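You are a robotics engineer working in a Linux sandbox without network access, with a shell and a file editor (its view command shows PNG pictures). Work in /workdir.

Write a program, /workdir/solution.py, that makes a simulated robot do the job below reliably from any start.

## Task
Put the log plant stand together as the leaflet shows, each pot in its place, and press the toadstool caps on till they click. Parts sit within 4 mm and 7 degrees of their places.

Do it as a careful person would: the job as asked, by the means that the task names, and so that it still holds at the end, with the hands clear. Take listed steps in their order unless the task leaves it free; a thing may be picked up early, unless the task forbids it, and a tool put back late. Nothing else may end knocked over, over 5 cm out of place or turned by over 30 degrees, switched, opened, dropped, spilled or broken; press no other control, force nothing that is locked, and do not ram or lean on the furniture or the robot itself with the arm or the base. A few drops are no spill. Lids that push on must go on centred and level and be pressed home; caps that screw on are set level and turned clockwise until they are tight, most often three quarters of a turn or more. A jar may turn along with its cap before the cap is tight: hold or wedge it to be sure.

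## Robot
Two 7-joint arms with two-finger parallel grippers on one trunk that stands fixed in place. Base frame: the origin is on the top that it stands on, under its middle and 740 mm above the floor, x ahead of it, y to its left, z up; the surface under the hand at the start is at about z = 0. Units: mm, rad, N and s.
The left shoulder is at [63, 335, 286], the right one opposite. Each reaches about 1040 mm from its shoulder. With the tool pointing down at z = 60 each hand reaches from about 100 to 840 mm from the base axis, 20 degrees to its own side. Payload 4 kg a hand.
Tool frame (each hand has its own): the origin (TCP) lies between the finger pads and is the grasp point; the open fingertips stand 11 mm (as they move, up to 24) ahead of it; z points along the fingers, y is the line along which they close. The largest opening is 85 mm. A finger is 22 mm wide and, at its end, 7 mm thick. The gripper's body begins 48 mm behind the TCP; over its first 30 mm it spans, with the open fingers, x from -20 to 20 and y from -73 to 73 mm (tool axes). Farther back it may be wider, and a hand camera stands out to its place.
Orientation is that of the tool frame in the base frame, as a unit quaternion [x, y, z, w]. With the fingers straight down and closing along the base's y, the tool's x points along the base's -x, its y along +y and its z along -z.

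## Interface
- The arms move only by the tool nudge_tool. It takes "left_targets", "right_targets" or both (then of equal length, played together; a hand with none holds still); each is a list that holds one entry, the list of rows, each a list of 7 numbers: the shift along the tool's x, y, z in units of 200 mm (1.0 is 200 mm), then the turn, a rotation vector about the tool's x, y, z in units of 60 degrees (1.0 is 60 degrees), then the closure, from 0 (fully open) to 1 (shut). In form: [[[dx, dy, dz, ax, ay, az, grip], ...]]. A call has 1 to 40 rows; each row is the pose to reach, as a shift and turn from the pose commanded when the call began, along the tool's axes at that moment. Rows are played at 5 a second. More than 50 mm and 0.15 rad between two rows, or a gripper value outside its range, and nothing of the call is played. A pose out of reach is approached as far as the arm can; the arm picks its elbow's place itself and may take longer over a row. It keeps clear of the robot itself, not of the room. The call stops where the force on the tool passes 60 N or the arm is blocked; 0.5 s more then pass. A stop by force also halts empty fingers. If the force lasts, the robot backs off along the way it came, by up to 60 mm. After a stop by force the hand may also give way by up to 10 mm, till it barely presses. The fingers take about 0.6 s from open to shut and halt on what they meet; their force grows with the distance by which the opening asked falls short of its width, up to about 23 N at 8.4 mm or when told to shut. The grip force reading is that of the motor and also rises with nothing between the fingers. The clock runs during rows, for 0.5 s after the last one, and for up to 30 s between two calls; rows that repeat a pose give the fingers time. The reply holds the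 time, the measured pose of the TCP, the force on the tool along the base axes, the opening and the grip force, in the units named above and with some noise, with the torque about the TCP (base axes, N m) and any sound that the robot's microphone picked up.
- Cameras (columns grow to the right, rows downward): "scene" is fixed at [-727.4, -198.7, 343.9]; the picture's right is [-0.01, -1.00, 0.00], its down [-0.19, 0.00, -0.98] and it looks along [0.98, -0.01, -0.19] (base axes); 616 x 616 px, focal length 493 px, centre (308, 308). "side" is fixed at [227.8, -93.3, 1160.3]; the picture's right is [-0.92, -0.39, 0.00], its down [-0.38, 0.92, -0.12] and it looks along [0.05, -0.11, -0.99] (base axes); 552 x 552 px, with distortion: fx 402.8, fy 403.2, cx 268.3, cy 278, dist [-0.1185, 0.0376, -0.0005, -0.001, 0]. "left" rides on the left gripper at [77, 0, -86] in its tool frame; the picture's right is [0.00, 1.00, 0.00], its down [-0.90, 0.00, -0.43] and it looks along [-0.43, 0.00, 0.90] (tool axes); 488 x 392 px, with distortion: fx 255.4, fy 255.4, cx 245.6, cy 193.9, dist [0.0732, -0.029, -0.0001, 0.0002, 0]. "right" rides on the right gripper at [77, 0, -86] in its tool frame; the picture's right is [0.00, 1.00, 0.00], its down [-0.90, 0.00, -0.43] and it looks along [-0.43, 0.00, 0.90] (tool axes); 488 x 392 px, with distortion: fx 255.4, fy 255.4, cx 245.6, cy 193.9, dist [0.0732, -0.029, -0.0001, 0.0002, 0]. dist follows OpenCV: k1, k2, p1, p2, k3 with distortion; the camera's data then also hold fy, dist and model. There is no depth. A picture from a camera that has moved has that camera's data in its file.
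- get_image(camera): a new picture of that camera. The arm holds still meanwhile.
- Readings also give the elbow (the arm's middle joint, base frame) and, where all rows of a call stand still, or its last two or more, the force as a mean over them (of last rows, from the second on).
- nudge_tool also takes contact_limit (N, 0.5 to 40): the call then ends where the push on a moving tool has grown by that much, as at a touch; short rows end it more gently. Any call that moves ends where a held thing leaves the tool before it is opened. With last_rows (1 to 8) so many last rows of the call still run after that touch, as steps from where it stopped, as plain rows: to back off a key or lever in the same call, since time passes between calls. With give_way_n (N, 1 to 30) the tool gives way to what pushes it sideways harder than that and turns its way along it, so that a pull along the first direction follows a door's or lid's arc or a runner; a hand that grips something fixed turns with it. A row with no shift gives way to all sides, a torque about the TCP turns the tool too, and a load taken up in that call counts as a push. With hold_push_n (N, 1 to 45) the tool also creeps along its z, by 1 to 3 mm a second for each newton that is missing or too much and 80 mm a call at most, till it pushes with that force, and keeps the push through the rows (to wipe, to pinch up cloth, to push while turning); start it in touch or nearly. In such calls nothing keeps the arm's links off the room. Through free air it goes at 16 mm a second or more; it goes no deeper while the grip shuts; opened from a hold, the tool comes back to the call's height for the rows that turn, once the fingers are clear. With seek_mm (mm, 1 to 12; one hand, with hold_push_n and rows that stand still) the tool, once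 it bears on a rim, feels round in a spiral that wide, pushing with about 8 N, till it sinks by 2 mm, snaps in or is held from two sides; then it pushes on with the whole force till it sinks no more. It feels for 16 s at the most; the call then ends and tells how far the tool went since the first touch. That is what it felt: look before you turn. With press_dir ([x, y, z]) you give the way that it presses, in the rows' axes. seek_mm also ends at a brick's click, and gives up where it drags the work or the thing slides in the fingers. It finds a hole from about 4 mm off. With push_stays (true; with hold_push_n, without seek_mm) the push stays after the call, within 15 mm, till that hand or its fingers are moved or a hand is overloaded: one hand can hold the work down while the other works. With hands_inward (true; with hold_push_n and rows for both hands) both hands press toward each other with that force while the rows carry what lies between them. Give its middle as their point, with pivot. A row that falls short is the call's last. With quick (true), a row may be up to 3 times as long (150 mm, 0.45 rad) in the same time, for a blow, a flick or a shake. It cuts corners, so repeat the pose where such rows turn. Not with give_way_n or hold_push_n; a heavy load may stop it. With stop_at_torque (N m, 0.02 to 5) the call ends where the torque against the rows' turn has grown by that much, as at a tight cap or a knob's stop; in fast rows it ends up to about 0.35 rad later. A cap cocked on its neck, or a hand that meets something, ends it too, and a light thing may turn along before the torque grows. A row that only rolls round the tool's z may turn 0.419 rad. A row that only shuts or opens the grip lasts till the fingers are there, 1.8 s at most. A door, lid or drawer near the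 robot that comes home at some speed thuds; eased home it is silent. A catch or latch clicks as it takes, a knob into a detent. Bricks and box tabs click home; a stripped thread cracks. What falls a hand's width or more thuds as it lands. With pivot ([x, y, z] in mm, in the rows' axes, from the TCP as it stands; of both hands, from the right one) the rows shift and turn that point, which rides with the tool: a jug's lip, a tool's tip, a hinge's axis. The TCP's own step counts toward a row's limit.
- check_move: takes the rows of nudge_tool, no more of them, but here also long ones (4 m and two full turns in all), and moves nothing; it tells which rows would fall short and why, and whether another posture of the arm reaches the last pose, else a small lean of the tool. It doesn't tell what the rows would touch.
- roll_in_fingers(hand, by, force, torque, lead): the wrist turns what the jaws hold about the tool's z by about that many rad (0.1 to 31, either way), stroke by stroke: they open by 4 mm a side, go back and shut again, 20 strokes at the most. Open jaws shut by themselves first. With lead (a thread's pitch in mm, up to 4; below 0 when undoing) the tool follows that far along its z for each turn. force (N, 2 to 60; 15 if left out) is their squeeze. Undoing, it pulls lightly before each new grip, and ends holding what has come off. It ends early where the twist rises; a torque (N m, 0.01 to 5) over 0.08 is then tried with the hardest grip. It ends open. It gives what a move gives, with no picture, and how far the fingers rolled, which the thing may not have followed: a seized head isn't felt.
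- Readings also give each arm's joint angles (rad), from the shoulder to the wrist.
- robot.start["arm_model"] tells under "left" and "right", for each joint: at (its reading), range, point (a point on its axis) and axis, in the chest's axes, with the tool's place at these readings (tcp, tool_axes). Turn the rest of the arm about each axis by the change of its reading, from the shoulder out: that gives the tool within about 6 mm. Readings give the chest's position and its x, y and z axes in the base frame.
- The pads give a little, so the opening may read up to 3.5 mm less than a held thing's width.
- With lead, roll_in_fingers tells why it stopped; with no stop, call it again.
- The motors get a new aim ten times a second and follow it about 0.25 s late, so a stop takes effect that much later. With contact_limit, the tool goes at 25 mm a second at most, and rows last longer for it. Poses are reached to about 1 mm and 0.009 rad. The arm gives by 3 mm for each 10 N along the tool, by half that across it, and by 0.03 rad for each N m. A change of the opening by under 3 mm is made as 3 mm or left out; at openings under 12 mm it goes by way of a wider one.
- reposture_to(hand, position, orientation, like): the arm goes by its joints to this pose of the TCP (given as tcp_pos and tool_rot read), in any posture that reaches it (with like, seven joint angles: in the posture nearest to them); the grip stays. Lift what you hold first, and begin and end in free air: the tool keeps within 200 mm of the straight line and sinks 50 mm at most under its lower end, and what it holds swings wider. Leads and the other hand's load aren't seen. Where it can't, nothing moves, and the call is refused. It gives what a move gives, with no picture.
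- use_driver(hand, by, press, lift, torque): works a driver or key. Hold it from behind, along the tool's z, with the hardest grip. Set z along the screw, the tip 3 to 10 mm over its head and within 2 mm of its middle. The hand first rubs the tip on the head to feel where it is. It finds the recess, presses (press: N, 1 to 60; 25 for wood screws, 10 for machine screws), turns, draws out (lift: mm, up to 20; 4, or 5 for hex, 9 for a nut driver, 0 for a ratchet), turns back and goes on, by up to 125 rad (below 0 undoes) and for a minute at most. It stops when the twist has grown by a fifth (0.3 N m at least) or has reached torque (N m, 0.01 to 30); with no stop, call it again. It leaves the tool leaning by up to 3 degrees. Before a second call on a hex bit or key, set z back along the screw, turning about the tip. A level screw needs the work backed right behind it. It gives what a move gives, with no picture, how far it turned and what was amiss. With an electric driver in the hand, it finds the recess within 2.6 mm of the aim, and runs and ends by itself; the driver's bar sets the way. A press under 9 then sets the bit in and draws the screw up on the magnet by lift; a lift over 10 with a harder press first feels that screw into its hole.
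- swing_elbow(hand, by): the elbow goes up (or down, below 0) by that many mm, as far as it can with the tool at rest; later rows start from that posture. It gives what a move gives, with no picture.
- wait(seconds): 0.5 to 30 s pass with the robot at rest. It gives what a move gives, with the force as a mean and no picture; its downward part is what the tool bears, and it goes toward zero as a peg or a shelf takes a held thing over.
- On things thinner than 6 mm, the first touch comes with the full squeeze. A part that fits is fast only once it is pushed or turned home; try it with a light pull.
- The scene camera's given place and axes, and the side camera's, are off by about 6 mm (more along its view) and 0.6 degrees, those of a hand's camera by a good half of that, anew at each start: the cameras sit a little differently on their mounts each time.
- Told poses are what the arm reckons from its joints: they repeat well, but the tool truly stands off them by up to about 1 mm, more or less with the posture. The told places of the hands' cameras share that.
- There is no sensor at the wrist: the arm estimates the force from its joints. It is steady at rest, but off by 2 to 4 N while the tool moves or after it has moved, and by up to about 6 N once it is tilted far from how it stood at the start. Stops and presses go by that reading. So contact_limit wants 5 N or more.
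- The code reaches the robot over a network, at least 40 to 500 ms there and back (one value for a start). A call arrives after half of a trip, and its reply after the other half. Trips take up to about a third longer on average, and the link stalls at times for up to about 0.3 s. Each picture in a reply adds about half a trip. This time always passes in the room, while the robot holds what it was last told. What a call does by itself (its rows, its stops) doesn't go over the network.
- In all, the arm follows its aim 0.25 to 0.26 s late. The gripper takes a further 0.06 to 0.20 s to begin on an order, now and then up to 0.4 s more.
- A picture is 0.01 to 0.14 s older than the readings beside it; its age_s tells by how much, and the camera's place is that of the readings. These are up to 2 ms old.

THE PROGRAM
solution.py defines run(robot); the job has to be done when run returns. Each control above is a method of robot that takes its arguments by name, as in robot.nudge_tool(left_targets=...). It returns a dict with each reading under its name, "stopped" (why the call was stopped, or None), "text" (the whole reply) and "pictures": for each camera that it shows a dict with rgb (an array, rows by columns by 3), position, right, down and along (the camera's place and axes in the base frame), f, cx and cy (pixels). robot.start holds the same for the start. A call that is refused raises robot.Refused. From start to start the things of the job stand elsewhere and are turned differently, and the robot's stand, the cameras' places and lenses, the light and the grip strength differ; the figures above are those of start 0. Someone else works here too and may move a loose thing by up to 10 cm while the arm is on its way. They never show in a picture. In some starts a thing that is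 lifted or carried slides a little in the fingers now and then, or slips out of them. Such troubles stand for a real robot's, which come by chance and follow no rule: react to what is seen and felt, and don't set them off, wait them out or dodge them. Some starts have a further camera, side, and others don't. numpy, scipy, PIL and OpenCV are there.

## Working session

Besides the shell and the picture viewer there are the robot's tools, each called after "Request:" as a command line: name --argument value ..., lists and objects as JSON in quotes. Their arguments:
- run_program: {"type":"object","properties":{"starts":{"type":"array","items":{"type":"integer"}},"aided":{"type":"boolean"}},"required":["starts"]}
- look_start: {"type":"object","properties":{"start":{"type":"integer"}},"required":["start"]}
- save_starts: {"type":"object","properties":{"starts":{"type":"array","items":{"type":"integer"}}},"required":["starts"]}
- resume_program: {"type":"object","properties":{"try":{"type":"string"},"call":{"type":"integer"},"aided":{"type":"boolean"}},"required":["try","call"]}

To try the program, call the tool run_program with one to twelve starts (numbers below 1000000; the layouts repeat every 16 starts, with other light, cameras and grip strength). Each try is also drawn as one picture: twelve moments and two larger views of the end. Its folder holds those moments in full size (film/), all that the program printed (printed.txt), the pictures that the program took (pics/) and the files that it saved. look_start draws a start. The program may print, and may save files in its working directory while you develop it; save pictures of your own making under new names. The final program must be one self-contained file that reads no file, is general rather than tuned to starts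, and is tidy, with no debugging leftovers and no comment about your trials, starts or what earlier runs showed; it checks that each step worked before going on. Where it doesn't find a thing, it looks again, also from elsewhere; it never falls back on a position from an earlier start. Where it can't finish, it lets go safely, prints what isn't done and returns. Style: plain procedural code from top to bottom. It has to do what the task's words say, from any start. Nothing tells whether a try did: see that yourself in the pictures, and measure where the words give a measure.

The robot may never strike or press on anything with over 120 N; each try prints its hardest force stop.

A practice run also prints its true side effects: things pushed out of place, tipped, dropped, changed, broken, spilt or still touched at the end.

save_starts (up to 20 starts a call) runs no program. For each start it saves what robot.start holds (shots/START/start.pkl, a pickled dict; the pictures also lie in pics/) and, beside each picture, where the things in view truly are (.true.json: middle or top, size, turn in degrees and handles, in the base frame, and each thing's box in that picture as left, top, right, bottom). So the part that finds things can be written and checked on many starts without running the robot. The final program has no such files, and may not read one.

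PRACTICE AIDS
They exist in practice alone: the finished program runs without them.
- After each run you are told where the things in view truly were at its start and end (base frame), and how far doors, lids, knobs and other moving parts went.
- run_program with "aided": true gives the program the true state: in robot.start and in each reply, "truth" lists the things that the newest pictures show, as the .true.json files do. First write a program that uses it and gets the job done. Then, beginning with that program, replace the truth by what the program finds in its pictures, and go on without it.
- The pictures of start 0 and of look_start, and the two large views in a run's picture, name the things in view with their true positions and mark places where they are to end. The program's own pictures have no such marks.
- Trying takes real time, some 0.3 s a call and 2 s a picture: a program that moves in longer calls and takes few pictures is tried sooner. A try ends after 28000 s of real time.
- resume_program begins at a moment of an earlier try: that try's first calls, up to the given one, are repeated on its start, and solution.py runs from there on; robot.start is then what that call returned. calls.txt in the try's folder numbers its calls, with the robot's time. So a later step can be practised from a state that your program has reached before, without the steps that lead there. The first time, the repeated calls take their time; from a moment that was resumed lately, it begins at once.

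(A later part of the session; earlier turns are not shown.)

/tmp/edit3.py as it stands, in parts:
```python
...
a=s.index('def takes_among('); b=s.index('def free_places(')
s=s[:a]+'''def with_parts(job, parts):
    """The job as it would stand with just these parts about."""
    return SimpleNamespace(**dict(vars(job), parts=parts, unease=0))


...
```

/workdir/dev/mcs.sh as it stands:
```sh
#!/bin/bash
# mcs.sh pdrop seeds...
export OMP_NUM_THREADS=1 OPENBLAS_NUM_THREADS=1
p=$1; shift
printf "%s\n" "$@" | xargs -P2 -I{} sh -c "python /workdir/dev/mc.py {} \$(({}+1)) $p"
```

```bash
cd /workdir; cat src/p0_head.py src/p1_arm.py
```

```text
"""Puts the log plant stand together as its leaflet shows.

The hand cameras find the leaflet, the slab and the loose parts. Each part is then fetched by the hand that
reaches it best, measured in the fingers, felt onto its peg, pressed home and checked. Units: mm, rad, N.
"""
from types import SimpleNamespace

import cv2
import numpy as np
from scipy.interpolate import CubicSpline
from scipy.spatial.transform import Rotation

HANDS = ("left", "right")
LOGS = ("short log", "medium log", "tall log")
UP = np.array([0.0, 0.0, 1.0])
YAWS = np.radians(np.arange(0, 360, 15))
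HEIGHTS = np.array([0, 15, 35, 60, 90, 125, 165, 210])
TILTS = np.radians([0, 15, -15, 30, -30, 45, -45, 60, 75])
MOST_TRIES = 20
BODY_MARGIN = 6
TRAVEL_MARGIN = 22
GENTLY = dict(step=5, contact_limit=10)
ANY_WAY = np.diag([4, 4, 4, 0.15, 0.15, 0])[:5]
JOINT_WEIGHTS = np.array([1, 1.2, 0.8, 1, 0.6, 0.7, 0.4])

# In the tool's frame: the camera, the edge of the box opposite it, and the middle of the view that the fingers leave free.
CAMERA_AT = np.array([77.0, 0.0, -86.0])
HEEL_AT = np.array([-52.0, 0.0, -84.0])
FREE_SIGHT = np.array([-0.2, 0.0, 0.98])


def log_profile(height):
    return [(6.5, 0, "hole"), (18.5, 0, "tan"), (16.7, height + 0.4, "bark"), (6, height + 0.4, "tan"),
            (6, height + 8.3, "tan"), (0, height + 8.3, "tan")]


def pot_profile(colour):
    return [(16, 0, colour), (20, 25, colour), (22, 26, colour), (22, 38, colour), (18.8, 38, colour),
            (18.5, 36.5, "soil"), (11, 37, "soil"), (15, 44, "leaf"), (8, 48, "leaf"), (0, 49, "leaf")]


# The kit. A profile runs from the middle of a part's foot to its top: radius, height and colour up to there.
# width is what the jaws read on the part, grip how high above its foot the fingertips end, and socket how far it
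# sinks onto its seat. rests gives the tilts at which it can rest, each with the merit of a fit beyond doubt.
LOG = dict(radius=18.5, width=35, socket=16, rests={0: 1.4, 91: 1.15})
POT = dict(radius=22.5, height=50, width=43.5, grip=22, socket=8, rests={0: 0.9, 78: 0.8})
STALK = [(10.2, 0, "cream"), (11.2, 6, "cream"), (10, 13, "cream"), (8, 24, "cream"), (7.4, 36.4, "cream")]
CAP = [(17, 0, "cream"), (19.6, 2.5, "cream"), (19.8, 3.7, "red"), (19, 7.5, "red"), (17, 12, "red"),
       (13.4, 16.3, "red"), (8.6, 19, "red"), (0, 20, "red")]
SHAPES = {
    "stalk": dict(radius=11, height=44, width=21, grip=3, socket=16, rests={0: 0.65, 97: 0.7},
                  profile=STALK + [(3.5, 36.4, "cream"), (3.5, 43.6, "cream"), (0, 43.6, "cream")]),
    "cap": dict(radius=19.5, height=20, width=38, grip=1, socket=8, rests={0: 1.2, 90: 1.2, 180: 1},
                profile=[(3.8, 0, "hole")] + CAP),
    "toadstool": dict(radius=19.5, height=56, width=38, grip=33, socket=16, rests={0: 1.1, 78: 1, 123: 1, 180: 0.9},
                      profile=STALK + [(r, z + 36.4, colour) for r, z, colour in CAP]),
    "short log": dict(LOG, height=49, grip=14, profile=log_profile(40)),
    "medium log": dict(LOG, height=84, grip=45, profile=log_profile(75)),
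    "tall log": dict(LOG, height=119, grip=80, profile=log_profile(110)),
    "saucer": dict(radius=29.5, height=22, width=57.5, grip=3, socket=9, rests={0: 1.5, 90: 1.3, 180: 1.8}, profile=[
        (6.5, 0, "hole"), (29, 0, "tan"), (28.7, 22.4, "bark"), (20, 22.4, "tan"), (18.5, 14, "tan"), (0, 14, "tan")]),
    "blue pot": dict(POT, profile=pot_profile("blue")),
    "white pot": dict(POT, rests={0: 0.6, 78: 0.55}, profile=pot_profile("white")),
    "orange pot": dict(POT, profile=pot_profile("orange")),
}

# The slab in its own frame: where its pale wood meets the bark (every 10 degrees), its leaf and its pegs.
SLAB_RADII = [111.6, 113.7, 111.7, 105.5, 98.9, 93.9, 90.9, 87.7, 83.9, 82.6, 84.6, 89.2, 94.1, 98.0, 102.4, 107.9,
              113.0, 115.3, 112.5, 107.9, 103.7, 100.0, 95.6, 90.4, 86.2, 84.4, 84.2, 84.0, 83.0, 83.2, 86.2, 88.4,
              93.6, 98.1, 101.7, 107.1]
SLAB_LEAF = (32, -67)
SLAB_TOP = 27.0
PEGS = {"left": (-86.0, -25.4), "right": (69.9, -43.8), "short": (-4.9, -44.2), "medium": (47.9, 30.6), "tall": (-45.4, 38.1)}

# The leaflet's drawings, by which it is told: middle and half sizes across and up its sloping face, and darkness.
DRAWINGS = [(-150, 196, 46, 25, 1), (-48, 189, 46, 25, 0.5), (51, 186, 46, 25, 0.5), (152, 175, 46, 25, 0.5),
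            (146, 212, 9, 26, 1), (-151, 38, 39, 22, 0.55), (-158, 78, 10, 30, 0.7), (-49, 37, 37, 20, 0.5),
            (-55, 78, 9, 30, 0.7), (51, 48, 46, 25, 1), (44, 92, 13, 38, 1.2), (75, 80, 10, 20, 1),
            (152, 70, 44, 34, 1.1), (-70, 292, 130, 12, 0.6)]

# Colours as against the table top: hue in degrees, the range of saturation and that of log brightness.
COLOURS = {
    "tan": (61, 0.25, 0.55, -0.9, 1), "bark": (54, 0.25, 0.55, -3, -0.85), "red": (30, 0.65, 1.8, -3, 1),
    "cream": (70, 0.08, 0.15, -1, 1), "blue": (-115, 0.12, 0.8, -3, 1), "orange": (41, 0.3, 0.78, -3, 1),
    "white": (75, -0.06, 0.05, -1.1, 1), "soil": (95, 0, 0.3, -3, -0.9), "leaf": (145, 0.22, 0.6, -3, 1),
    "moss": (115, 0.3, 0.9, -3, 1), "hole": (70, -0.06, 0.2, -3, -0.35),
}

# The leaflet's steps in their order: the part, the peg over which it goes, and its foot's height there.
# A cap that has clicked is one part with its stalk, a toadstool, whose step then takes the place of theirs.
STEPS = [
    ("stalk", "left", 27), ("stalk", "right", 27),
    ("cap", "left", 63), ("cap", "right", 63),
    ("toadstool", "left", 27), ("toadstool", "right", 27),
    ("short log", "short", 27), ("medium log", "medium", 27), ("tall log", "tall", 27),
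    ("saucer", "short", 67), ("saucer", "medium", 102), ("saucer", "tall", 137),
    ("blue pot", "short", 81), ("white pot", "medium", 116), ("orange pot", "tall", 151),
]


# ---------------------------------------------------------------- geometry

def unit(v):
    return v / np.maximum(np.linalg.norm(v, axis=-1, keepdims=True), 1e-9)


def about_z(angle):
    return Rotation.from_rotvec(np.multiply.outer(angle, UP)).as_matrix()


def tool_down(yaw, tilt=0.0):
    """The tool's axes, fingers down, turned by yaw and leant by tilt about the line of closing."""
    lean = Rotation.from_rotvec(np.multiply.outer(tilt, [0.0, 1.0, 0.0])).as_matrix()
    return about_z(yaw) @ np.diag([-1.0, 1.0, -1.0]) @ lean


def on_table(pose, xy, z=0.0):
    """Points given in the frame of a thing that stands at pose (x, y, yaw), in the base frame."""
    xy = np.asarray(xy, float)
    c, s = np.cos(pose[2]), np.sin(pose[2])
    x, y = pose[0] + c * xy[..., 0] - s * xy[..., 1], pose[1] + s * xy[..., 0] + c * xy[..., 1]
    return np.stack([x, y, np.broadcast_to(z, x.shape)], -1)


def in_frame(pose, points):
    return (points - [pose[0], pose[1], 0.0]) @ about_z(pose[2])


def tip_ahead(gap):
    """How far the fingertips stand ahead of the TCP at this opening."""
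    return min(24.0, 11 + np.sqrt(57.15 ** 2 - (gap / 2 - 5) ** 2) - 43.1)


# ---------------------------------------------------------------- the arms' kinematics

def make_arm(start, hand):
    model = start["arm_model"][hand]
    origin, chest = np.array(start["chest position"]), np.array(start["chest axes"]).T
    axes = unit(np.array(model["axis"]) @ chest.T)
    cross = np.array([np.cross(np.eye(3), a) for a in axes])
    arm = SimpleNamespace(
        hand=hand, at=np.array(model["at"]), low=np.array(model["range"])[:, 0], high=np.array(model["range"])[:, 1],
        points=np.array(model["point"]) @ chest.T + origin, axes=axes, cross=cross, cross2=cross @ cross,
        tcp=chest @ model["tcp"] + origin, tool=Rotation.from_matrix(chest @ np.array(model["tool_axes"]).T).as_matrix(),
        closure=0.0, held=None, errand=None, clear_z=0.0, bumps=[], mount=np.zeros(6), white=np.full(3, 160.0))
    tcp, tool, points, axes = (a[0] for a in forward(arm, np.zeros(7)))
    arm.signs = np.sign([axes[j, 1 if j % 2 else 2] for j in range(7)])
    arm.stretched = tool
    arm.shoulder = np.array([*points[0, :2], points[1, 2]])
    arm.lengths = np.diff([points[1, 2], points[3, 2], points[5, 2], tcp[2]])
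    return arm


def forward(arm, q):
    """For each row of joint angles: the TCP, the tool's axes, and a point on each joint and its axis."""
    turn = np.atleast_2d(q) - arm.at
    n = len(turn)
    rot, shift = np.tile(np.eye(3), (n, 1, 1)), np.zeros((n, 3))
    points, axes = np.empty((n, 7, 3)), np.empty((n, 7, 3))
    for j in range(7):
        points[:, j], axes[:, j] = rot @ arm.points[j] + shift, rot @ arm.axes[j]
        angle = turn[:, j, None, None]
        rot = rot @ (np.eye(3) + np.sin(angle) * arm.cross[j] + (1 - np.cos(angle)) * arm.cross2[j])
        shift = points[:, j] - rot @ arm.points[j]
    return rot @ arm.tcp + shift, rot @ arm.tool, points, axes


def follow(arm, q, position, tool, rounds=4):
    """The joint angles with which the arm gets from q to a pose nearby, and whether it gets there."""
    q = np.array(np.atleast_2d(q), float)
    for _ in range(rounds):
        tcp, rot, points, axes = forward(arm, q)
        miss = np.hstack([(position - tcp) / 300, Rotation.from_matrix(tool @ rot.transpose(0, 2, 1)).as_rotvec()])
        jac = np.concatenate([np.cross(axes, tcp[:, None] - points) / 300, axes], 2)
        step = (jac @ np.linalg.solve(jac.transpose(0, 2, 1) @ jac + 1e-4 * np.eye(6), miss[..., None]))[..., 0]
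        q += step / np.maximum(1, np.abs(step).max(1, keepdims=True) / 0.4)
    return q, np.linalg.norm(miss, axis=1) < 0.003


def joint_room(arm, q):
    return np.minimum(q - arm.low, arm.high - q).min(-1)


def bearing(arm, q):
    """How straight down the tool points and how straight up the elbow stands, as cosines."""
    _, tool, points, _ = forward(arm, q)
    line = points[:, 5] - points[:, 1]
    return -tool[:, 2, 2], np.sum(unit(np.cross(line, points[:, 3] - points[:, 1])) * unit(np.cross(line, UP)), 1)


def postures(arm, positions, tools, swivels=np.radians([0, -20, 20, -40, 40, -62, 62])):
    """Postures for these poses, with the elbow swung to several places; gives them and their poses' numbers."""
    upper, fore, hand = arm.lengths
    which = np.repeat(np.arange(len(positions)), len(swivels))
    swivel = np.tile(swivels, len(positions))[:, None]
    line = positions[which] - hand * tools[which, :, 2] - arm.shoulder
    span = np.linalg.norm(line, axis=1, keepdims=True)
    near = (span[:, 0] > 235) & (span[:, 0] < upper + fore - 8)
    which, swivel, line, span = which[near], swivel[near], unit(line[near]), span[near]
    if not len(which):
        return np.zeros((0, 7)), which
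    above = unit(UP - line * line[:, 2:])
    along = (upper ** 2 - fore ** 2 + span ** 2) / (2 * span)
    elbow = along * line + np.sqrt(upper ** 2 - along ** 2) * (np.cos(swivel) * above + np.sin(swivel) * np.cross(line, above))
    z, onward = unit(elbow), unit(line * span - elbow)
    bend = arm.signs[3] * np.arccos(np.sum(z * onward, 1))
    y = arm.signs[3] * unit(np.cross(z, onward))
    upper_axes = np.stack([np.cross(y, z), y, z], -1)
    fore_axes = upper_axes @ Rotation.from_rotvec(np.outer(bend, [0, 1, 0])).as_matrix()
    wrist_axes = fore_axes.transpose(0, 2, 1) @ tools[which] @ arm.stretched.T
    q = np.column_stack([zyz_angles(upper_axes), bend, zyz_angles(wrist_axes)])
    for j in (0, 4):
        twin = q.copy()
        twin[:, j:j + 3] = twin[:, j:j + 3] * [1, -1, 1] + [np.pi, 0, np.pi]
        q, which = np.vstack([q, twin]), np.tile(which, 2)
    q, reached = follow(arm, q * arm.signs, positions[which], tools[which], 5)
    q = (q + np.pi) % (2 * np.pi) - np.pi
    good = reached & (joint_room(arm, q) > 0.06)
    return q[good], which[good]


def zyz_angles(rot):
    return np.column_stack([np.arctan2(rot[:, 1, 2], rot[:, 0, 2]), np.arccos(np.clip(rot[:, 2, 2], -1, 1)),
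                            np.arctan2(rot[:, 2, 1], -rot[:, 2, 0])])


# ---------------------------------------------------------------- clearances

def hand_balls(gap, held=None):
    """Balls (x, y, z, radius, in the tool's frame) that fill the hand and what it holds."""
    tip, y = tip_ahead(gap), gap / 2
    side = [(x, y + 3.5, tip - back, 4) for x in (-7, 0, 7) for back in (4, 12)]
    side += [(x, y + 7, tip - back, 7) for x in (-5, 5) for back in (22, 34)]
    for x in (-5, 5):
        side += [(x, y + 17, tip - 52, 16), (x, y / 2 + 36, tip / 2 - 69, 16), (x, 46 + y / 4, -86, 16)]
    side += [(0, 14, -71, 23), (58, 28, -152, 21), (-38, 9, -97, 16), (-38, 9, -111, 16)]
    balls = side + [(x, -y, z, r) for x, y, z, r in side]
    balls += [(0, 0, -105, 42), (0, 0, -137, 42), (0, 0, -175, 45), (0, 0, -215, 45),
              (85, 0, -97, 21), (52, 0, -108, 13), (62, 0, -152, 21)]
    return np.array(balls + ([] if held is None else part_balls(held)), float)


def part_balls(part):
    shape = SHAPES[part.kind]
    size = min(shape["radius"], shape["height"] / 2)
    layer = [np.zeros(3)] if size == shape["radius"] else circle(part.axis, shape["radius"] - size, 8)
    heights = np.linspace(size, shape["height"] - size, int(np.ceil(shape["height"] / size)) - 1)
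    return [(*(part.foot + z * part.axis + out), size) for z in heights for out in layer]


def circle(axis, radius, count):
    a = unit(np.cross(axis, [1.0, 0.0, 0.0] if abs(axis[0]) < 0.7 else [0.0, 1.0, 0.0]))
    angles = np.arange(count)[:, None] * 2 * np.pi / count
    return radius * (np.cos(angles) * a + np.sin(angles) * np.cross(axis, a))


def link_balls(points):
    """Centres and radii of the balls that fill an arm from its shoulder to its wrist."""
    shoulder, elbow, wrist, flange = points[:, 1], points[:, 3], points[:, 5], points[:, 6]
    centres = [shoulder + t * (elbow - shoulder) for t in np.linspace(0, 1, 8)]
    centres += [elbow + t * (wrist - elbow) for t in np.linspace(0, 1, 7)[1:]] + [wrist + 0.3 * (flange - wrist)]
    return np.stack(centres, 1), np.array([72, 66, 56, 52, 52, 56, 66, 72, 66, 54, 48, 48, 58, 64, 56.0])


def to_cylinder(points, foot, axis, radius, height):
    offset = points - foot
    along = offset @ axis
    out = np.sqrt(np.maximum(np.sum(offset * offset, -1) - along ** 2, 0)) - radius
    over = np.maximum(along - height, -along)
    return np.hypot(np.maximum(out, 0), np.maximum(over, 0)) + np.minimum(np.maximum(out, over), 0)


def to_box(points, low, high):
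    out = np.maximum(np.array(low) - points, points - np.array(high))
    return np.linalg.norm(np.maximum(out, 0), axis=-1) + np.minimum(out.max(-1), 0)


def to_mast(points):
    return np.minimum.reduce([
        to_cylinder(points, np.zeros(3), UP, 50, 88), to_box(points, (-90, -28, 88), (74, 28, 105)),
        to_cylinder(points, np.array([-90.0, 0, 88]), UP, 39, 30),
        to_cylinder(points, np.array([-5.0, 0, 95]), unit(np.array([-0.25, 0, 1])), 19, 800),
        to_box(points, (-270, -70, 810), (-110, 70, 970))])


def to_leaflet(job, points):
    x, y, z = np.moveaxis(in_frame(job.leaflet, points), -1, 0)
    return np.hypot(np.maximum(np.abs(x) - 211, 0), np.maximum(np.maximum(0.5 * z - 0.866 * (y + 101), z - 267), -1e-9))


def to_slab(job, points):
    x, y, z = np.moveaxis(in_frame(job.slab, points), -1, 0)
    out = (np.hypot(x / 121, y / 92) - 1) * 92
    return np.hypot(np.maximum(out, 0), np.maximum(z - SLAB_TOP, 0)) + np.minimum(np.maximum(out, z - SLAB_TOP), 0)


def to_room(job, points):
    """How far these points are from the walls, the cupboard, the other kit on the bench, the leaflet and the mast."""
    x, y, z = np.moveaxis(in_frame(job.wall, points), -1, 0)
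    other_kit = np.maximum(np.minimum(x + 800, np.maximum(x + 600, 0.5 * z - 0.866 * (y + 230))), z - 280)
    return np.minimum.reduce([-y - job.wall_doubt * (np.abs(x) + 250), 740 - x, y + 1250, 1050 - z, np.maximum(230 - x, y + 890),
                              other_kit, to_leaflet(job, points), to_mast(points)])


def to_part(points, part):
    return to_cylinder(points, part.foot, part.axis, SHAPES[part.kind]["radius"], SHAPES[part.kind]["height"])


def to_work(job, points, but=()):
    """How far these points are from the slab, its pegs and the parts."""
    gap = np.full(points.shape[:-1], 200.0)
    low = points[..., 2] < 340
    near = points[low]
    gaps = [gap[low]] + [to_part(near, part) for part in job.parts if not any(part is b for b in but)]
    if job.slab is not None:
        gaps += [to_cylinder(near, on_table(job.slab, peg, SLAB_TOP), UP, 6, 15) for peg in PEGS.values()]
        if not any(job.slab is b for b in but):
            gaps.append(to_slab(job, near))
    gap[low] = np.minimum.reduce(gaps)
    return gap


def to_robot(job, points):
    return np.minimum.reduce([to_cylinder(points, arm.shoulder * [1, 1, 0], UP, 52, 290) for arm in job.arms.values()])


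def from_bench_edge(job, points):
    return in_frame(job.wall, points)[..., 1] + 800


def hand_clearance(job, positions, tools, balls, floor, but=()):
    """The least distance between the hand and its surroundings, down to the floor's height, at each of these poses."""
    centres = positions[:, None] + balls[:, :3] @ tools.transpose(0, 2, 1)
    fixed = np.minimum(to_robot(job, centres), to_room(job, centres)) - np.clip(balls[:, 3] - 4, 0, BODY_MARGIN)
    return (np.minimum.reduce([to_work(job, centres, but), fixed, centres[..., 2] - floor]) - balls[:, 3]).min(1)


def arm_balls(arm, q, balls):
    """Centres and radii of the links' balls, followed by those of the hand's larger balls."""
    tcp, tool, points, _ = forward(arm, q)
    links, radii = link_balls(points)
    big = balls[balls[:, 3] > 9]
    return np.concatenate([links, tcp[:, None] + big[:, :3] @ tool.transpose(0, 2, 1)], 1), np.append(radii, big[:, 3])


def other_arm(job, arm):
    return job.arms[HANDS[arm.hand == "left"]]


def arms_apart(arm, q, balls, other):
    return ball_gap(*arm_balls(arm, q, balls), *arm_balls(other, other.q, hand_balls(other.gap, other.held)))


def arm_clearance(job, arm, q, balls, alone=False):
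    """The least distance of the arm's links from the room, and of arm and hand from the rest of the robot.

    With alone, the other arm counts only up to its shoulder, as it can make way."""
    centres, radii = arm_balls(arm, q, balls)
    links = centres[:, 2:15]
    room = np.minimum.reduce([to_room(job, links), to_work(job, links), links[..., 2] - job.floor + 35])
    room = (room - radii[2:15]).min(1) - 12
    own = ball_gap(centres[:, 13:], radii[13:], centres[:, :4], radii[:4]) - BODY_MARGIN
    other = other_arm(job, arm)
    if alone:
        across = ball_gap(centres, radii, other.shoulder + [[[0, 0, 0], [0, 0, 120], [0, 0, 240]]], np.array([85, 85, 70]))
    else:
        across = arms_apart(arm, q, balls, other)
    return np.minimum.reduce([room, own, across - 20])


def ball_gap(centres, radii, others, other_radii):
    square = np.sum(centres ** 2, -1)[..., None] + np.sum(others ** 2, -1)[:, None] - 2 * centres @ others.transpose(0, 2, 1)
    return (np.sqrt(np.maximum(square, 0)) - radii[:, None] - other_radii).min((1, 2))


def clearance(job, arm, q, balls, alone=False):
    tcp, tool, _, _ = forward(arm, q)
    return np.minimum(hand_clearance(job, tcp, tool, balls, job.floor), arm_clearance(job, arm, q, balls, alone))
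```

```bash
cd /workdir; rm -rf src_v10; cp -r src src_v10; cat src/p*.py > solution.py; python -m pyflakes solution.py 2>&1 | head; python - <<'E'
import ast,re
s=open('/workdir/solution.py').read()
t=ast.parse(s)
names=[n.name for n in t.body if isinstance(n,(ast.FunctionDef,ast.ClassDef))]+[x.id for n in t.body if isinstance(n,ast.Assign) for x in n.targets if isinstance(x,ast.Name)]
for n in names:
    if len(re.findall(r'\b%s\b'%n,s))<2: print('unused',n)
print('dups',[n for n in set(names) if names.count(n)>1])
print('long',[(i+1,len(l)) for i,l in enumerate(s.split('\n')) if len(l)>130])
for f in t.body:
    if isinstance(f,ast.FunctionDef):
        args=[a.arg for a in f.args.args]
        used={x.id for x in ast.walk(f) if isinstance(x,ast.Name) and isinstance(x.ctx,ast.Load)}
        st={x.id for x in ast.walk(f) if isinstance(x,ast.Name) and isinstance(x.ctx,ast.Store)}
        u=[a for a in list(args)+list(st) if a not in used and a!='_']
        if u: print(f.name,u)
E
cd dev; ./mcs.sh 0.15 $(seq 0 15) 2>&1 | tail -25
```

```text
python3.13: No module named pyflakes
unused run
dups []
long [(786, 134), (976, 138), (1005, 133), (1015, 139), (1018, 138), (1030, 132), (1085, 131), (1109, 142), (1199, 131), (1219, 140), (1309, 138), (1352, 133), (1513, 131), (1592, 143)]
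         SETDOWN blue pot [ 520. -253.   22.] lean 0 tool 15
           lands blue pot [ 520. -253.   25.] tilt 0 room 77
         PUSH saucer [687. -87.  29.] [63. 17. -0.]
           lands saucer [741. -72.  29.] tilt 90 room 35
         PUSH saucer [741. -72.  29.] [-63. -17.  -0.]
           lands saucer [687. -87.  29.] tilt 90 room 19
         SETDOWN blue pot [ 520. -338.   22.] lean 0 tool 0
           lands blue pot [ 520. -338.   25.] tilt 0 room 114
         PUSH saucer [687. -87.  29.] [63. 17. -0.]
           lands saucer [741. -72.  29.] tilt 90 room 35
         PUSH saucer [741. -72.  29.] [-63. -17.  -0.]
           lands saucer [687. -87.  29.] tilt 90 room 19
         SETDOWN blue pot [ 520. -338.   22.] lean 0 tool 0
           lands blue pot [ 520. -338.   25.] tilt 0 room 114
         PUSH saucer [687. -87.  29.] [63. 17. -0.]
           lands saucer [741. -72.  29.] tilt 90 room 35
         PUSH saucer [741. -72.  29.] [-63. -17.  -0.]
           lands saucer [687. -87.  29.] tilt 90 room 19
         SETDOWN blue pot [ 499. -317.   22.] lean 0 tool 0
           lands blue pot [ 499. -317.   25.] tilt 0 room 91
         PUSH saucer [687. -87.  29.] [63. 17. -0.]
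           lands saucer [741. -72.  29.] tilt 90 room 35
         PUSH saucer [741. -72.  29.] [-63. -17.  -0.]
           lands saucer [687. -87.  29.] tilt 90 room 19
         SETDOWN blue pot [ 520. -338.   22.] lean 0 tool 0
```

```bash
cd /workdir/dev; cat mcs.sh; ls -t | head -8; cat mc.py | head -120
```

```text
#!/bin/bash
# mcs.sh pdrop seeds...
export OMP_NUM_THREADS=1 OPENBLAS_NUM_THREADS=1
p=$1; shift
printf "%s\n" "$@" | xargs -P2 -I{} sh -c "python /workdir/dev/mc.py {} \$(({}+1)) $p"
seed124.py
k3.py
mc.py
edit9.py
k2.py
k1.py
rp.py
spy.py
"""Monte Carlo of the planner and the job's logic with a kinematic mock: python mc.py first last [drop probability]"""
import sys; sys.path.insert(0,'/workdir/dev')
from world import *
import time,copy,traceback
NS=types.SimpleNamespace
np.set_printoptions(linewidth=220,suppress=True,precision=2)
def simulate(seed,pdrop,verbose=False,S=None):
    S=S or build(); n=seed%16; rng=np.random.default_rng(seed+1000); UP=S.UP
    W=true_job(S,n); start=load(n); ev=[]; st=NS(t=0.,moved=False,drop_in=None,minc=99,push=None)
    W.parts=[S.make_part(p.kind,p.foot) for p in W.parts]
    say=lambda *a:(ev.append(' '.join(map(str,a))),verbose and print(*a))
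    victim=None if rng.random()<0.3 else W.parts[rng.integers(13)]
    def room(part,W=W):
        b=np.array(S.part_balls(part)); c=b[:,:3]
        but=[part]+([W.slab] if S.floor_of(part)>10 else [])
        y=S.in_frame(W.wall,c)[:,1]
        return (np.minimum.reduce([S.to_work(W,c,but),S.to_room(W,c)+W.wall_doubt*300,S.to_robot(W,c),y+800])-b[:,3]).min()
    def shove():
        for k in range(200):
            d=rng.uniform(40,100)*S.ring(1,rng.uniform(0,7))[0]
            if victim is None:
                old=W.slab; W.slab=old+[d[0],d[1],rng.normal(0,0.05)]
                rim=S.on_table(W.slab,S.slab_outline()[0]*1.08,10)
                if min(min(S.to_slab(W,p.foot)-S.SHAPES[p.kind]['radius'] for p in W.parts),S.to_work(W,rim,[W.slab]).min(),S.to_room(W,rim).min(),S.to_robot(W,rim).min())>5: return say('SLAB moved',old,W.slab)
                W.slab=old
            else:
                old=victim.foot; victim.foot=old+d
                if room(victim)>8: return say('moved',victim.kind,old,victim.foot)
                victim.foot=old
    def land(kind,xy,axis,far):
        for k in range(300):
            if axis is None:
                rests=list(S.SHAPES[kind]['rests'])[1:]; tilt=0 if rng.random()<0.25 else np.radians(rests[rng.integers(len(rests))])
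                ax=np.sin(tilt)*S.ring(1,rng.uniform(0,7))[0]+np.cos(tilt)*UP
            else: ax=axis
            mid=np.append(xy+rng.normal(0,(12+k)*(far>0)+k/3,2),0); z=27*(S.to_slab(W,mid)<-5)
            p=S.make_part(kind,mid-ax*[1,1,0]*S.SHAPES[kind]['height']/2+(z+S.foot_height(kind,ax))*UP,ax)
            if room(p)>0: break
        if far and z==0:
            lying=abs(ax[2])<0.5; way=np.cross(UP,ax)*rng.choice([-1,1]) if lying else S.ring(1,rng.uniform(0,7))[0]
            for k in range(int(rng.exponential(100 if lying else 40)/2)):
                p.foot=p.foot+2*way
                if room(p)<0: p.foot=p.foot-2*way; break
        W.parts.append(p); say('  lands',kind,S.middle_of(p).round(),'tilt',round(np.degrees(np.arccos(ax[2]))),'room',round(room(p)))
    def set_q(job,arm,q):
        st.t+=np.abs(q-arm.q).max()/0.33
        arm.q=q; tcp,rot=(a[0] for a in S.forward(arm,q)[:2]); arm.position,arm.rot=tcp,rot
    def maybe_drop(job,arm):
        if arm.held is not None and st.drop_in is not None:
            st.drop_in-=1
            if st.drop_in<0:
                st.drop_in=None; arm.gap=0; say('DROP',arm.held.kind,arm.position.round()); land(arm.held.kind,arm.position[:2],None,1)
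                for p in [p for p in W.parts if p.kind=='toadstool' and p.step is not None and rng.random()<0.1]:
                    W.parts=[x for x in W.parts if x is not p]; say('KNOCK',p.step); land('toadstool',p.foot[:2],None,1)
                return True
    def slide(job,arm,position=None,tool=None,closure=None,step=40,dwell=0,**o):
        position=arm.aim if position is None else position; tool=arm.aim_rot if tool is None else tool
        q=arm.q; a=arm.position
        for t in np.linspace(0,1,2+int(np.linalg.norm(position-a)/25))[1:]: q,ok=S.follow(arm,q,a+t*(position-a),tool)
        if not ok[0] or S.joint_room(arm,q)[0]<0: say('UNREACHED',position,q)
        up=position[2]-a[2]
        set_q(job,arm,q[0]); arm.aim,arm.aim_rot=position,tool; st.t+=1.5
        if step==3 and o.get('contact_limit')==8:
            p=min([p for p in W.parts if p.step is None],key=lambda p:S.to_part(a*[1,1,0]+UP*(S.floor_of(p)+8),p)); W.parts=[x for x in W.parts if x is not p]
            say('PUSH',p.kind,S.middle_of(p).round(),(position-a).round()); land(p.kind,(S.middle_of(p)+(position-a)*55/65)[:2],p.axis,0)
        if closure is not None:
            arm.closure=closure; arm.gap=85*(1-closure)
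            if closure==1 and st.taking is not None:
                p=st.taking; st.taking=None; arm.gap=S.SHAPES[p.kind]['width']; W.parts=[x for x in W.parts if x is not p]
                st.drop_in=rng.choice([0,0,0,1,2]) if rng.random()<pdrop else None
        if arm.held is None and arm.gap==0 and o.get('contact_limit')==10: job.clicks+=1
        lost=up>30 and arm.gap>3 and maybe_drop(job,arm)
        return dict(stopped='the held thing left the tool' if lost else None,text='')
    def run_path(job,arm,path):
        arm.clear_z=0; balls=S.hand_balls(arm.gap,arm.held)
        for q in path:
            W.arms=job.arms; W.floor=0; qs=S.between(arm.q,q,0.05); c=S.clearance(W,arm,qs,balls).min()
            st.minc=min(st.minc,c)
            if c<-5:
                k=S.clearance(W,arm,qs,balls).argmin(); one=qs[k:k+1]; tc,tl=S.forward(arm,one)[:2]
                say('NEAR',arm.hand,round(c),'at',k,len(qs),'hand',S.hand_clearance(W,tc,tl,balls,0).round(),'alone',S.arm_clearance(W,arm,one,balls,True).round(),'apart',S.arms_apart(arm,one,balls,S.other_arm(W,arm)).round(),tc.round(),[f.name for f in traceback.extract_stack()[-5:-1]])
            set_q(job,arm,q); arm.aim,arm.aim_rot=arm.position,arm.rot; st.t+=1.5
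            if maybe_drop(job,arm): raise S.Setback('left the hand')
        return True
    def sync(job):
        job.slab=W.slab.copy(); job.parts=[]
        for p in W.parts:
            k=copy.copy(p); k.true=p; job.parts.append(k)
    def get_bearings(job):
        job.leaflet,job.wall=W.leaflet,W.wall; job.wall_doubt=0.01; job.slab=W.slab.copy()
        for h in (300,170):
            for arm in job.arms.values():
                v=S.look_round(job,[arm],S.on_table(job.slab,(0,0),27),h)
                if len(v)<3: say('cal views',arm.hand,h,len(v))
            sync(job); job.floor=45
        if victim is None: shove(); sync(job)
    def take_stock(job):
        v=S.look_round(job,job.arms.values(),S.on_table(job.slab,(0,0),70),340,tilt=-0.3)
        if not v: raise S.Setback('no camera gets to the slab')
        sync(job)
        job.vain_searches=9; job.stale=False
    def sight(job,arm,part,**k):
        t=getattr(part,'true',None)
        if t is victim and t is not None and not st.moved: st.moved=True; shove()
        t=min([p for p in W.parts if p.kind==part.kind and (p.step is None)==(part.step is None)],key=lambda p:np.linalg.norm(S.middle_of(p)-S.middle_of(part)))
        if np.linalg.norm(S.middle_of(t)-S.middle_of(part))>12 or t.axis@part.axis<0.95: raise S.Setback('not where it was')
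        part.foot,part.axis=t.foot,t.axis; st.taking=t if sys._getframe(1).f_code.co_name=='take' else None
        return True
    st.taking=None; st.stuck=0
    real_release=S.release
    def release(job,arm):
        h=S.held_part(arm); last=job.parts[-1]; st.drop_in=None
        if last.step is not None: W.parts.append(S.make_part(h.kind,last.foot,UP,last.step))
        else:
            lean=np.degrees(np.arccos(np.clip(h.axis[2],-1,1))); sh=S.SHAPES[h.kind]
            tip=68 if h.kind in('cap','saucer') else np.degrees(np.arctan2(sh['profile'][0][0],sh['height']*0.45))-3
            say('SETDOWN',h.kind,S.middle_of(h).round(),'lean',round(lean),'tool',round(np.degrees(np.arccos(np.clip(-arm.rot[2,2],-1,1)))))
            t=np.radians(0 if lean<tip else 78 if h.kind=='toadstool' else list(sh['rests'])[-1]); land(h.kind,S.middle_of(h)[:2],np.sin(t)*S.unit(h.axis*[1,1,0]+[1e-6,0,0])+np.cos(t)*UP,0)
        real_release(job,arm)
    def fit_held(job,arm,view,freedom):
```

```bash
cd /workdir/dev; sed -n 120,170p mc.py | cut -c1-260; ./mcs.sh 0.15 $(seq 0 12) 14 15 > /tmp/mc_out.txt 2>&1; grep -E '^[0-9]|^seed' /tmp/mc_out.txt | cut -c1-200
```

```text
    def fit_held(job,arm,view,freedom):
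        p=S.held_part(arm); p.edges=p.merit=1; return p
    def take_readings(job,reply):
        if reply is start:
            real_tr(job,reply); st.job=job
    real_tr=S.take_readings; real_fp=S.find_path; stats=NS(fail=0,n=0)
    def find_path(job,arm,goal,alone=False):
        t=time.time(); p=real_fp(job,arm,goal,alone); stats.n+=1; stats.fail+=p is None
        if p is None and time.time()-t>0.1:
            say('nopath',arm.hand,alone,arm.q,goal)
            pickle.dump((n,job.parts,job.slab,job.floor,{h:(a.q,a.gap,a.held) for h,a in job.arms.items()},arm.hand,goal,alone),open('/tmp/nopath.pkl','ab'))
        return p
    real_fetch=S.fetch
    def fetch(job,step):
        st.taking=None
        if verbose: print('fetch',step,S.STEPS[step])
        try: return real_fetch(job,step)
        except S.Setback as e:
            if 'no hand' in str(e):
                j=NS(**{k:v for k,v in vars(job).items() if k!='robot'}); pickle.dump((j,step),open('/tmp/stuck/%d.pkl'%seed,'wb'))
                st.stuck+=1
                if st.stuck>=3: job.unease=99
            raise
    real_click=S.note_click
    def note_click(job,cap):
        t=real_click(job,cap); W.parts=[p for p in W.parts if p.step is None or S.STEPS[p.step][1]!=S.STEPS[t.step][1]]+[copy.copy(t)]; return t
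    new=dict(note_click=note_click,slide=slide,run_path=run_path,get_bearings=get_bearings,take_stock=take_stock,sight=sight,release=release,fit_held=fit_held,take_readings=take_readings,
             look=lambda job,c:NS(),track_slab=lambda *a:0,is_seated=lambda *a:True,make_model=lambda p:None,find_path=find_path,fetch=fetch,
             print=lambda *a:say(*a))
    old={k:S.__dict__.get(k) for k in new}; S.__dict__.update(new); t=time.process_time()
    try: S.run(NS(start=start,wait=lambda seconds:None,Refused=KeyError))
    except Exception: say('CRASH',traceback.format_exc())
    S.__dict__.update(old)
    order=[p.step for p in W.parts if p.step is not None]
    ok=ev[-1].startswith('The plant') and sorted(order)==list(range(4,15))
    print('OK  ' if ok else 'FAIL',seed,'t %.0f cpu %.0f minc %.0f paths %d/%d'%(st.t,time.process_time()-t,st.minc,stats.fail,stats.n),*['%s %d'%(k,sum(e.startswith(k) for e in ev)) for k in('DROP','KNOCK','SETDOWN','PUSH','Setback: no','Setback: there','NEAR
    if not ok or any(e.startswith(('NEAR','UNREACHED')) for e in ev):
        for e in ev[:40]: print('        ',e)
    return st.job,ok
if __name__=='__main__':
    S=build()
    for seed in range(int(sys.argv[1]),int(sys.argv[2])): simulate(seed,float(sys.argv[3]),len(sys.argv)>4,S)
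```

```bash
grep -E '^(OK|FAIL)' /tmp/mc_out.txt | cut -c1-200
```

```text
OK   0 t 539 cpu 15 minc 22 paths 0/56 DROP 0 KNOCK 0 SETDOWN 0 PUSH 0 Setback: no 1 Setback: there 0 NEAR 0 UNREACHED 0 SLAB 0
OK   1 t 886 cpu 38 minc 13 paths 0/98 DROP 6 KNOCK 0 SETDOWN 1 PUSH 0 Setback: no 1 Setback: there 0 NEAR 0 UNREACHED 0 SLAB 0
OK   2 t 990 cpu 33 minc 18 paths 1/101 DROP 4 KNOCK 1 SETDOWN 5 PUSH 0 Setback: no 2 Setback: there 0 NEAR 0 UNREACHED 0 SLAB 0
OK   3 t 613 cpu 18 minc 20 paths 0/63 DROP 1 KNOCK 0 SETDOWN 1 PUSH 0 Setback: no 0 Setback: there 0 NEAR 0 UNREACHED 0 SLAB 1
OK   4 t 742 cpu 21 minc 18 paths 0/78 DROP 3 KNOCK 0 SETDOWN 2 PUSH 0 Setback: no 0 Setback: there 0 NEAR 0 UNREACHED 0 SLAB 1
OK   5 t 635 cpu 23 minc -17 paths 0/59 DROP 1 KNOCK 0 SETDOWN 0 PUSH 0 Setback: no 0 Setback: there 0 NEAR 1 UNREACHED 0 SLAB 1
OK   6 t 710 cpu 19 minc 11 paths 0/72 DROP 2 KNOCK 0 SETDOWN 1 PUSH 1 Setback: no 1 Setback: there 0 NEAR 0 UNREACHED 0 SLAB 0
OK   8 t 546 cpu 13 minc 21 paths 0/52 DROP 0 KNOCK 0 SETDOWN 0 PUSH 0 Setback: no 0 Setback: there 0 NEAR 0 UNREACHED 0 SLAB 1
OK   7 t 817 cpu 24 minc -5 paths 0/82 DROP 2 KNOCK 0 SETDOWN 3 PUSH 0 Setback: no 1 Setback: there 0 NEAR 0 UNREACHED 0 SLAB 1
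OK   10 t 549 cpu 17 minc 15 paths 0/58 DROP 0 KNOCK 0 SETDOWN 0 PUSH 0 Setback: no 0 Setback: there 0 NEAR 0 UNREACHED 0 SLAB 1
OK   9 t 747 cpu 23 minc 22 paths 0/78 DROP 2 KNOCK 0 SETDOWN 2 PUSH 1 Setback: no 0 Setback: there 0 NEAR 0 UNREACHED 0 SLAB 1
OK   11 t 648 cpu 18 minc 16 paths 0/69 DROP 1 KNOCK 0 SETDOWN 1 PUSH 0 Setback: no 0 Setback: there 0 NEAR 0 UNREACHED 0 SLAB 1
OK   14 t 585 cpu 18 minc 23 paths 0/64 DROP 0 KNOCK 0 SETDOWN 0 PUSH 0 Setback: no 1 Setback: there 0 NEAR 0 UNREACHED 0 SLAB 0
OK   12 t 932 cpu 34 minc 21 paths 1/98 DROP 4 KNOCK 0 SETDOWN 3 PUSH 0 Setback: no 1 Setback: there 0 NEAR 0 UNREACHED 0 SLAB 0
OK   15 t 667 cpu 27 minc 22 paths 0/68 DROP 1 KNOCK 0 SETDOWN 0 PUSH 0 Setback: no 1 Setback: there 0 NEAR 0 UNREACHED 0 SLAB 0
```

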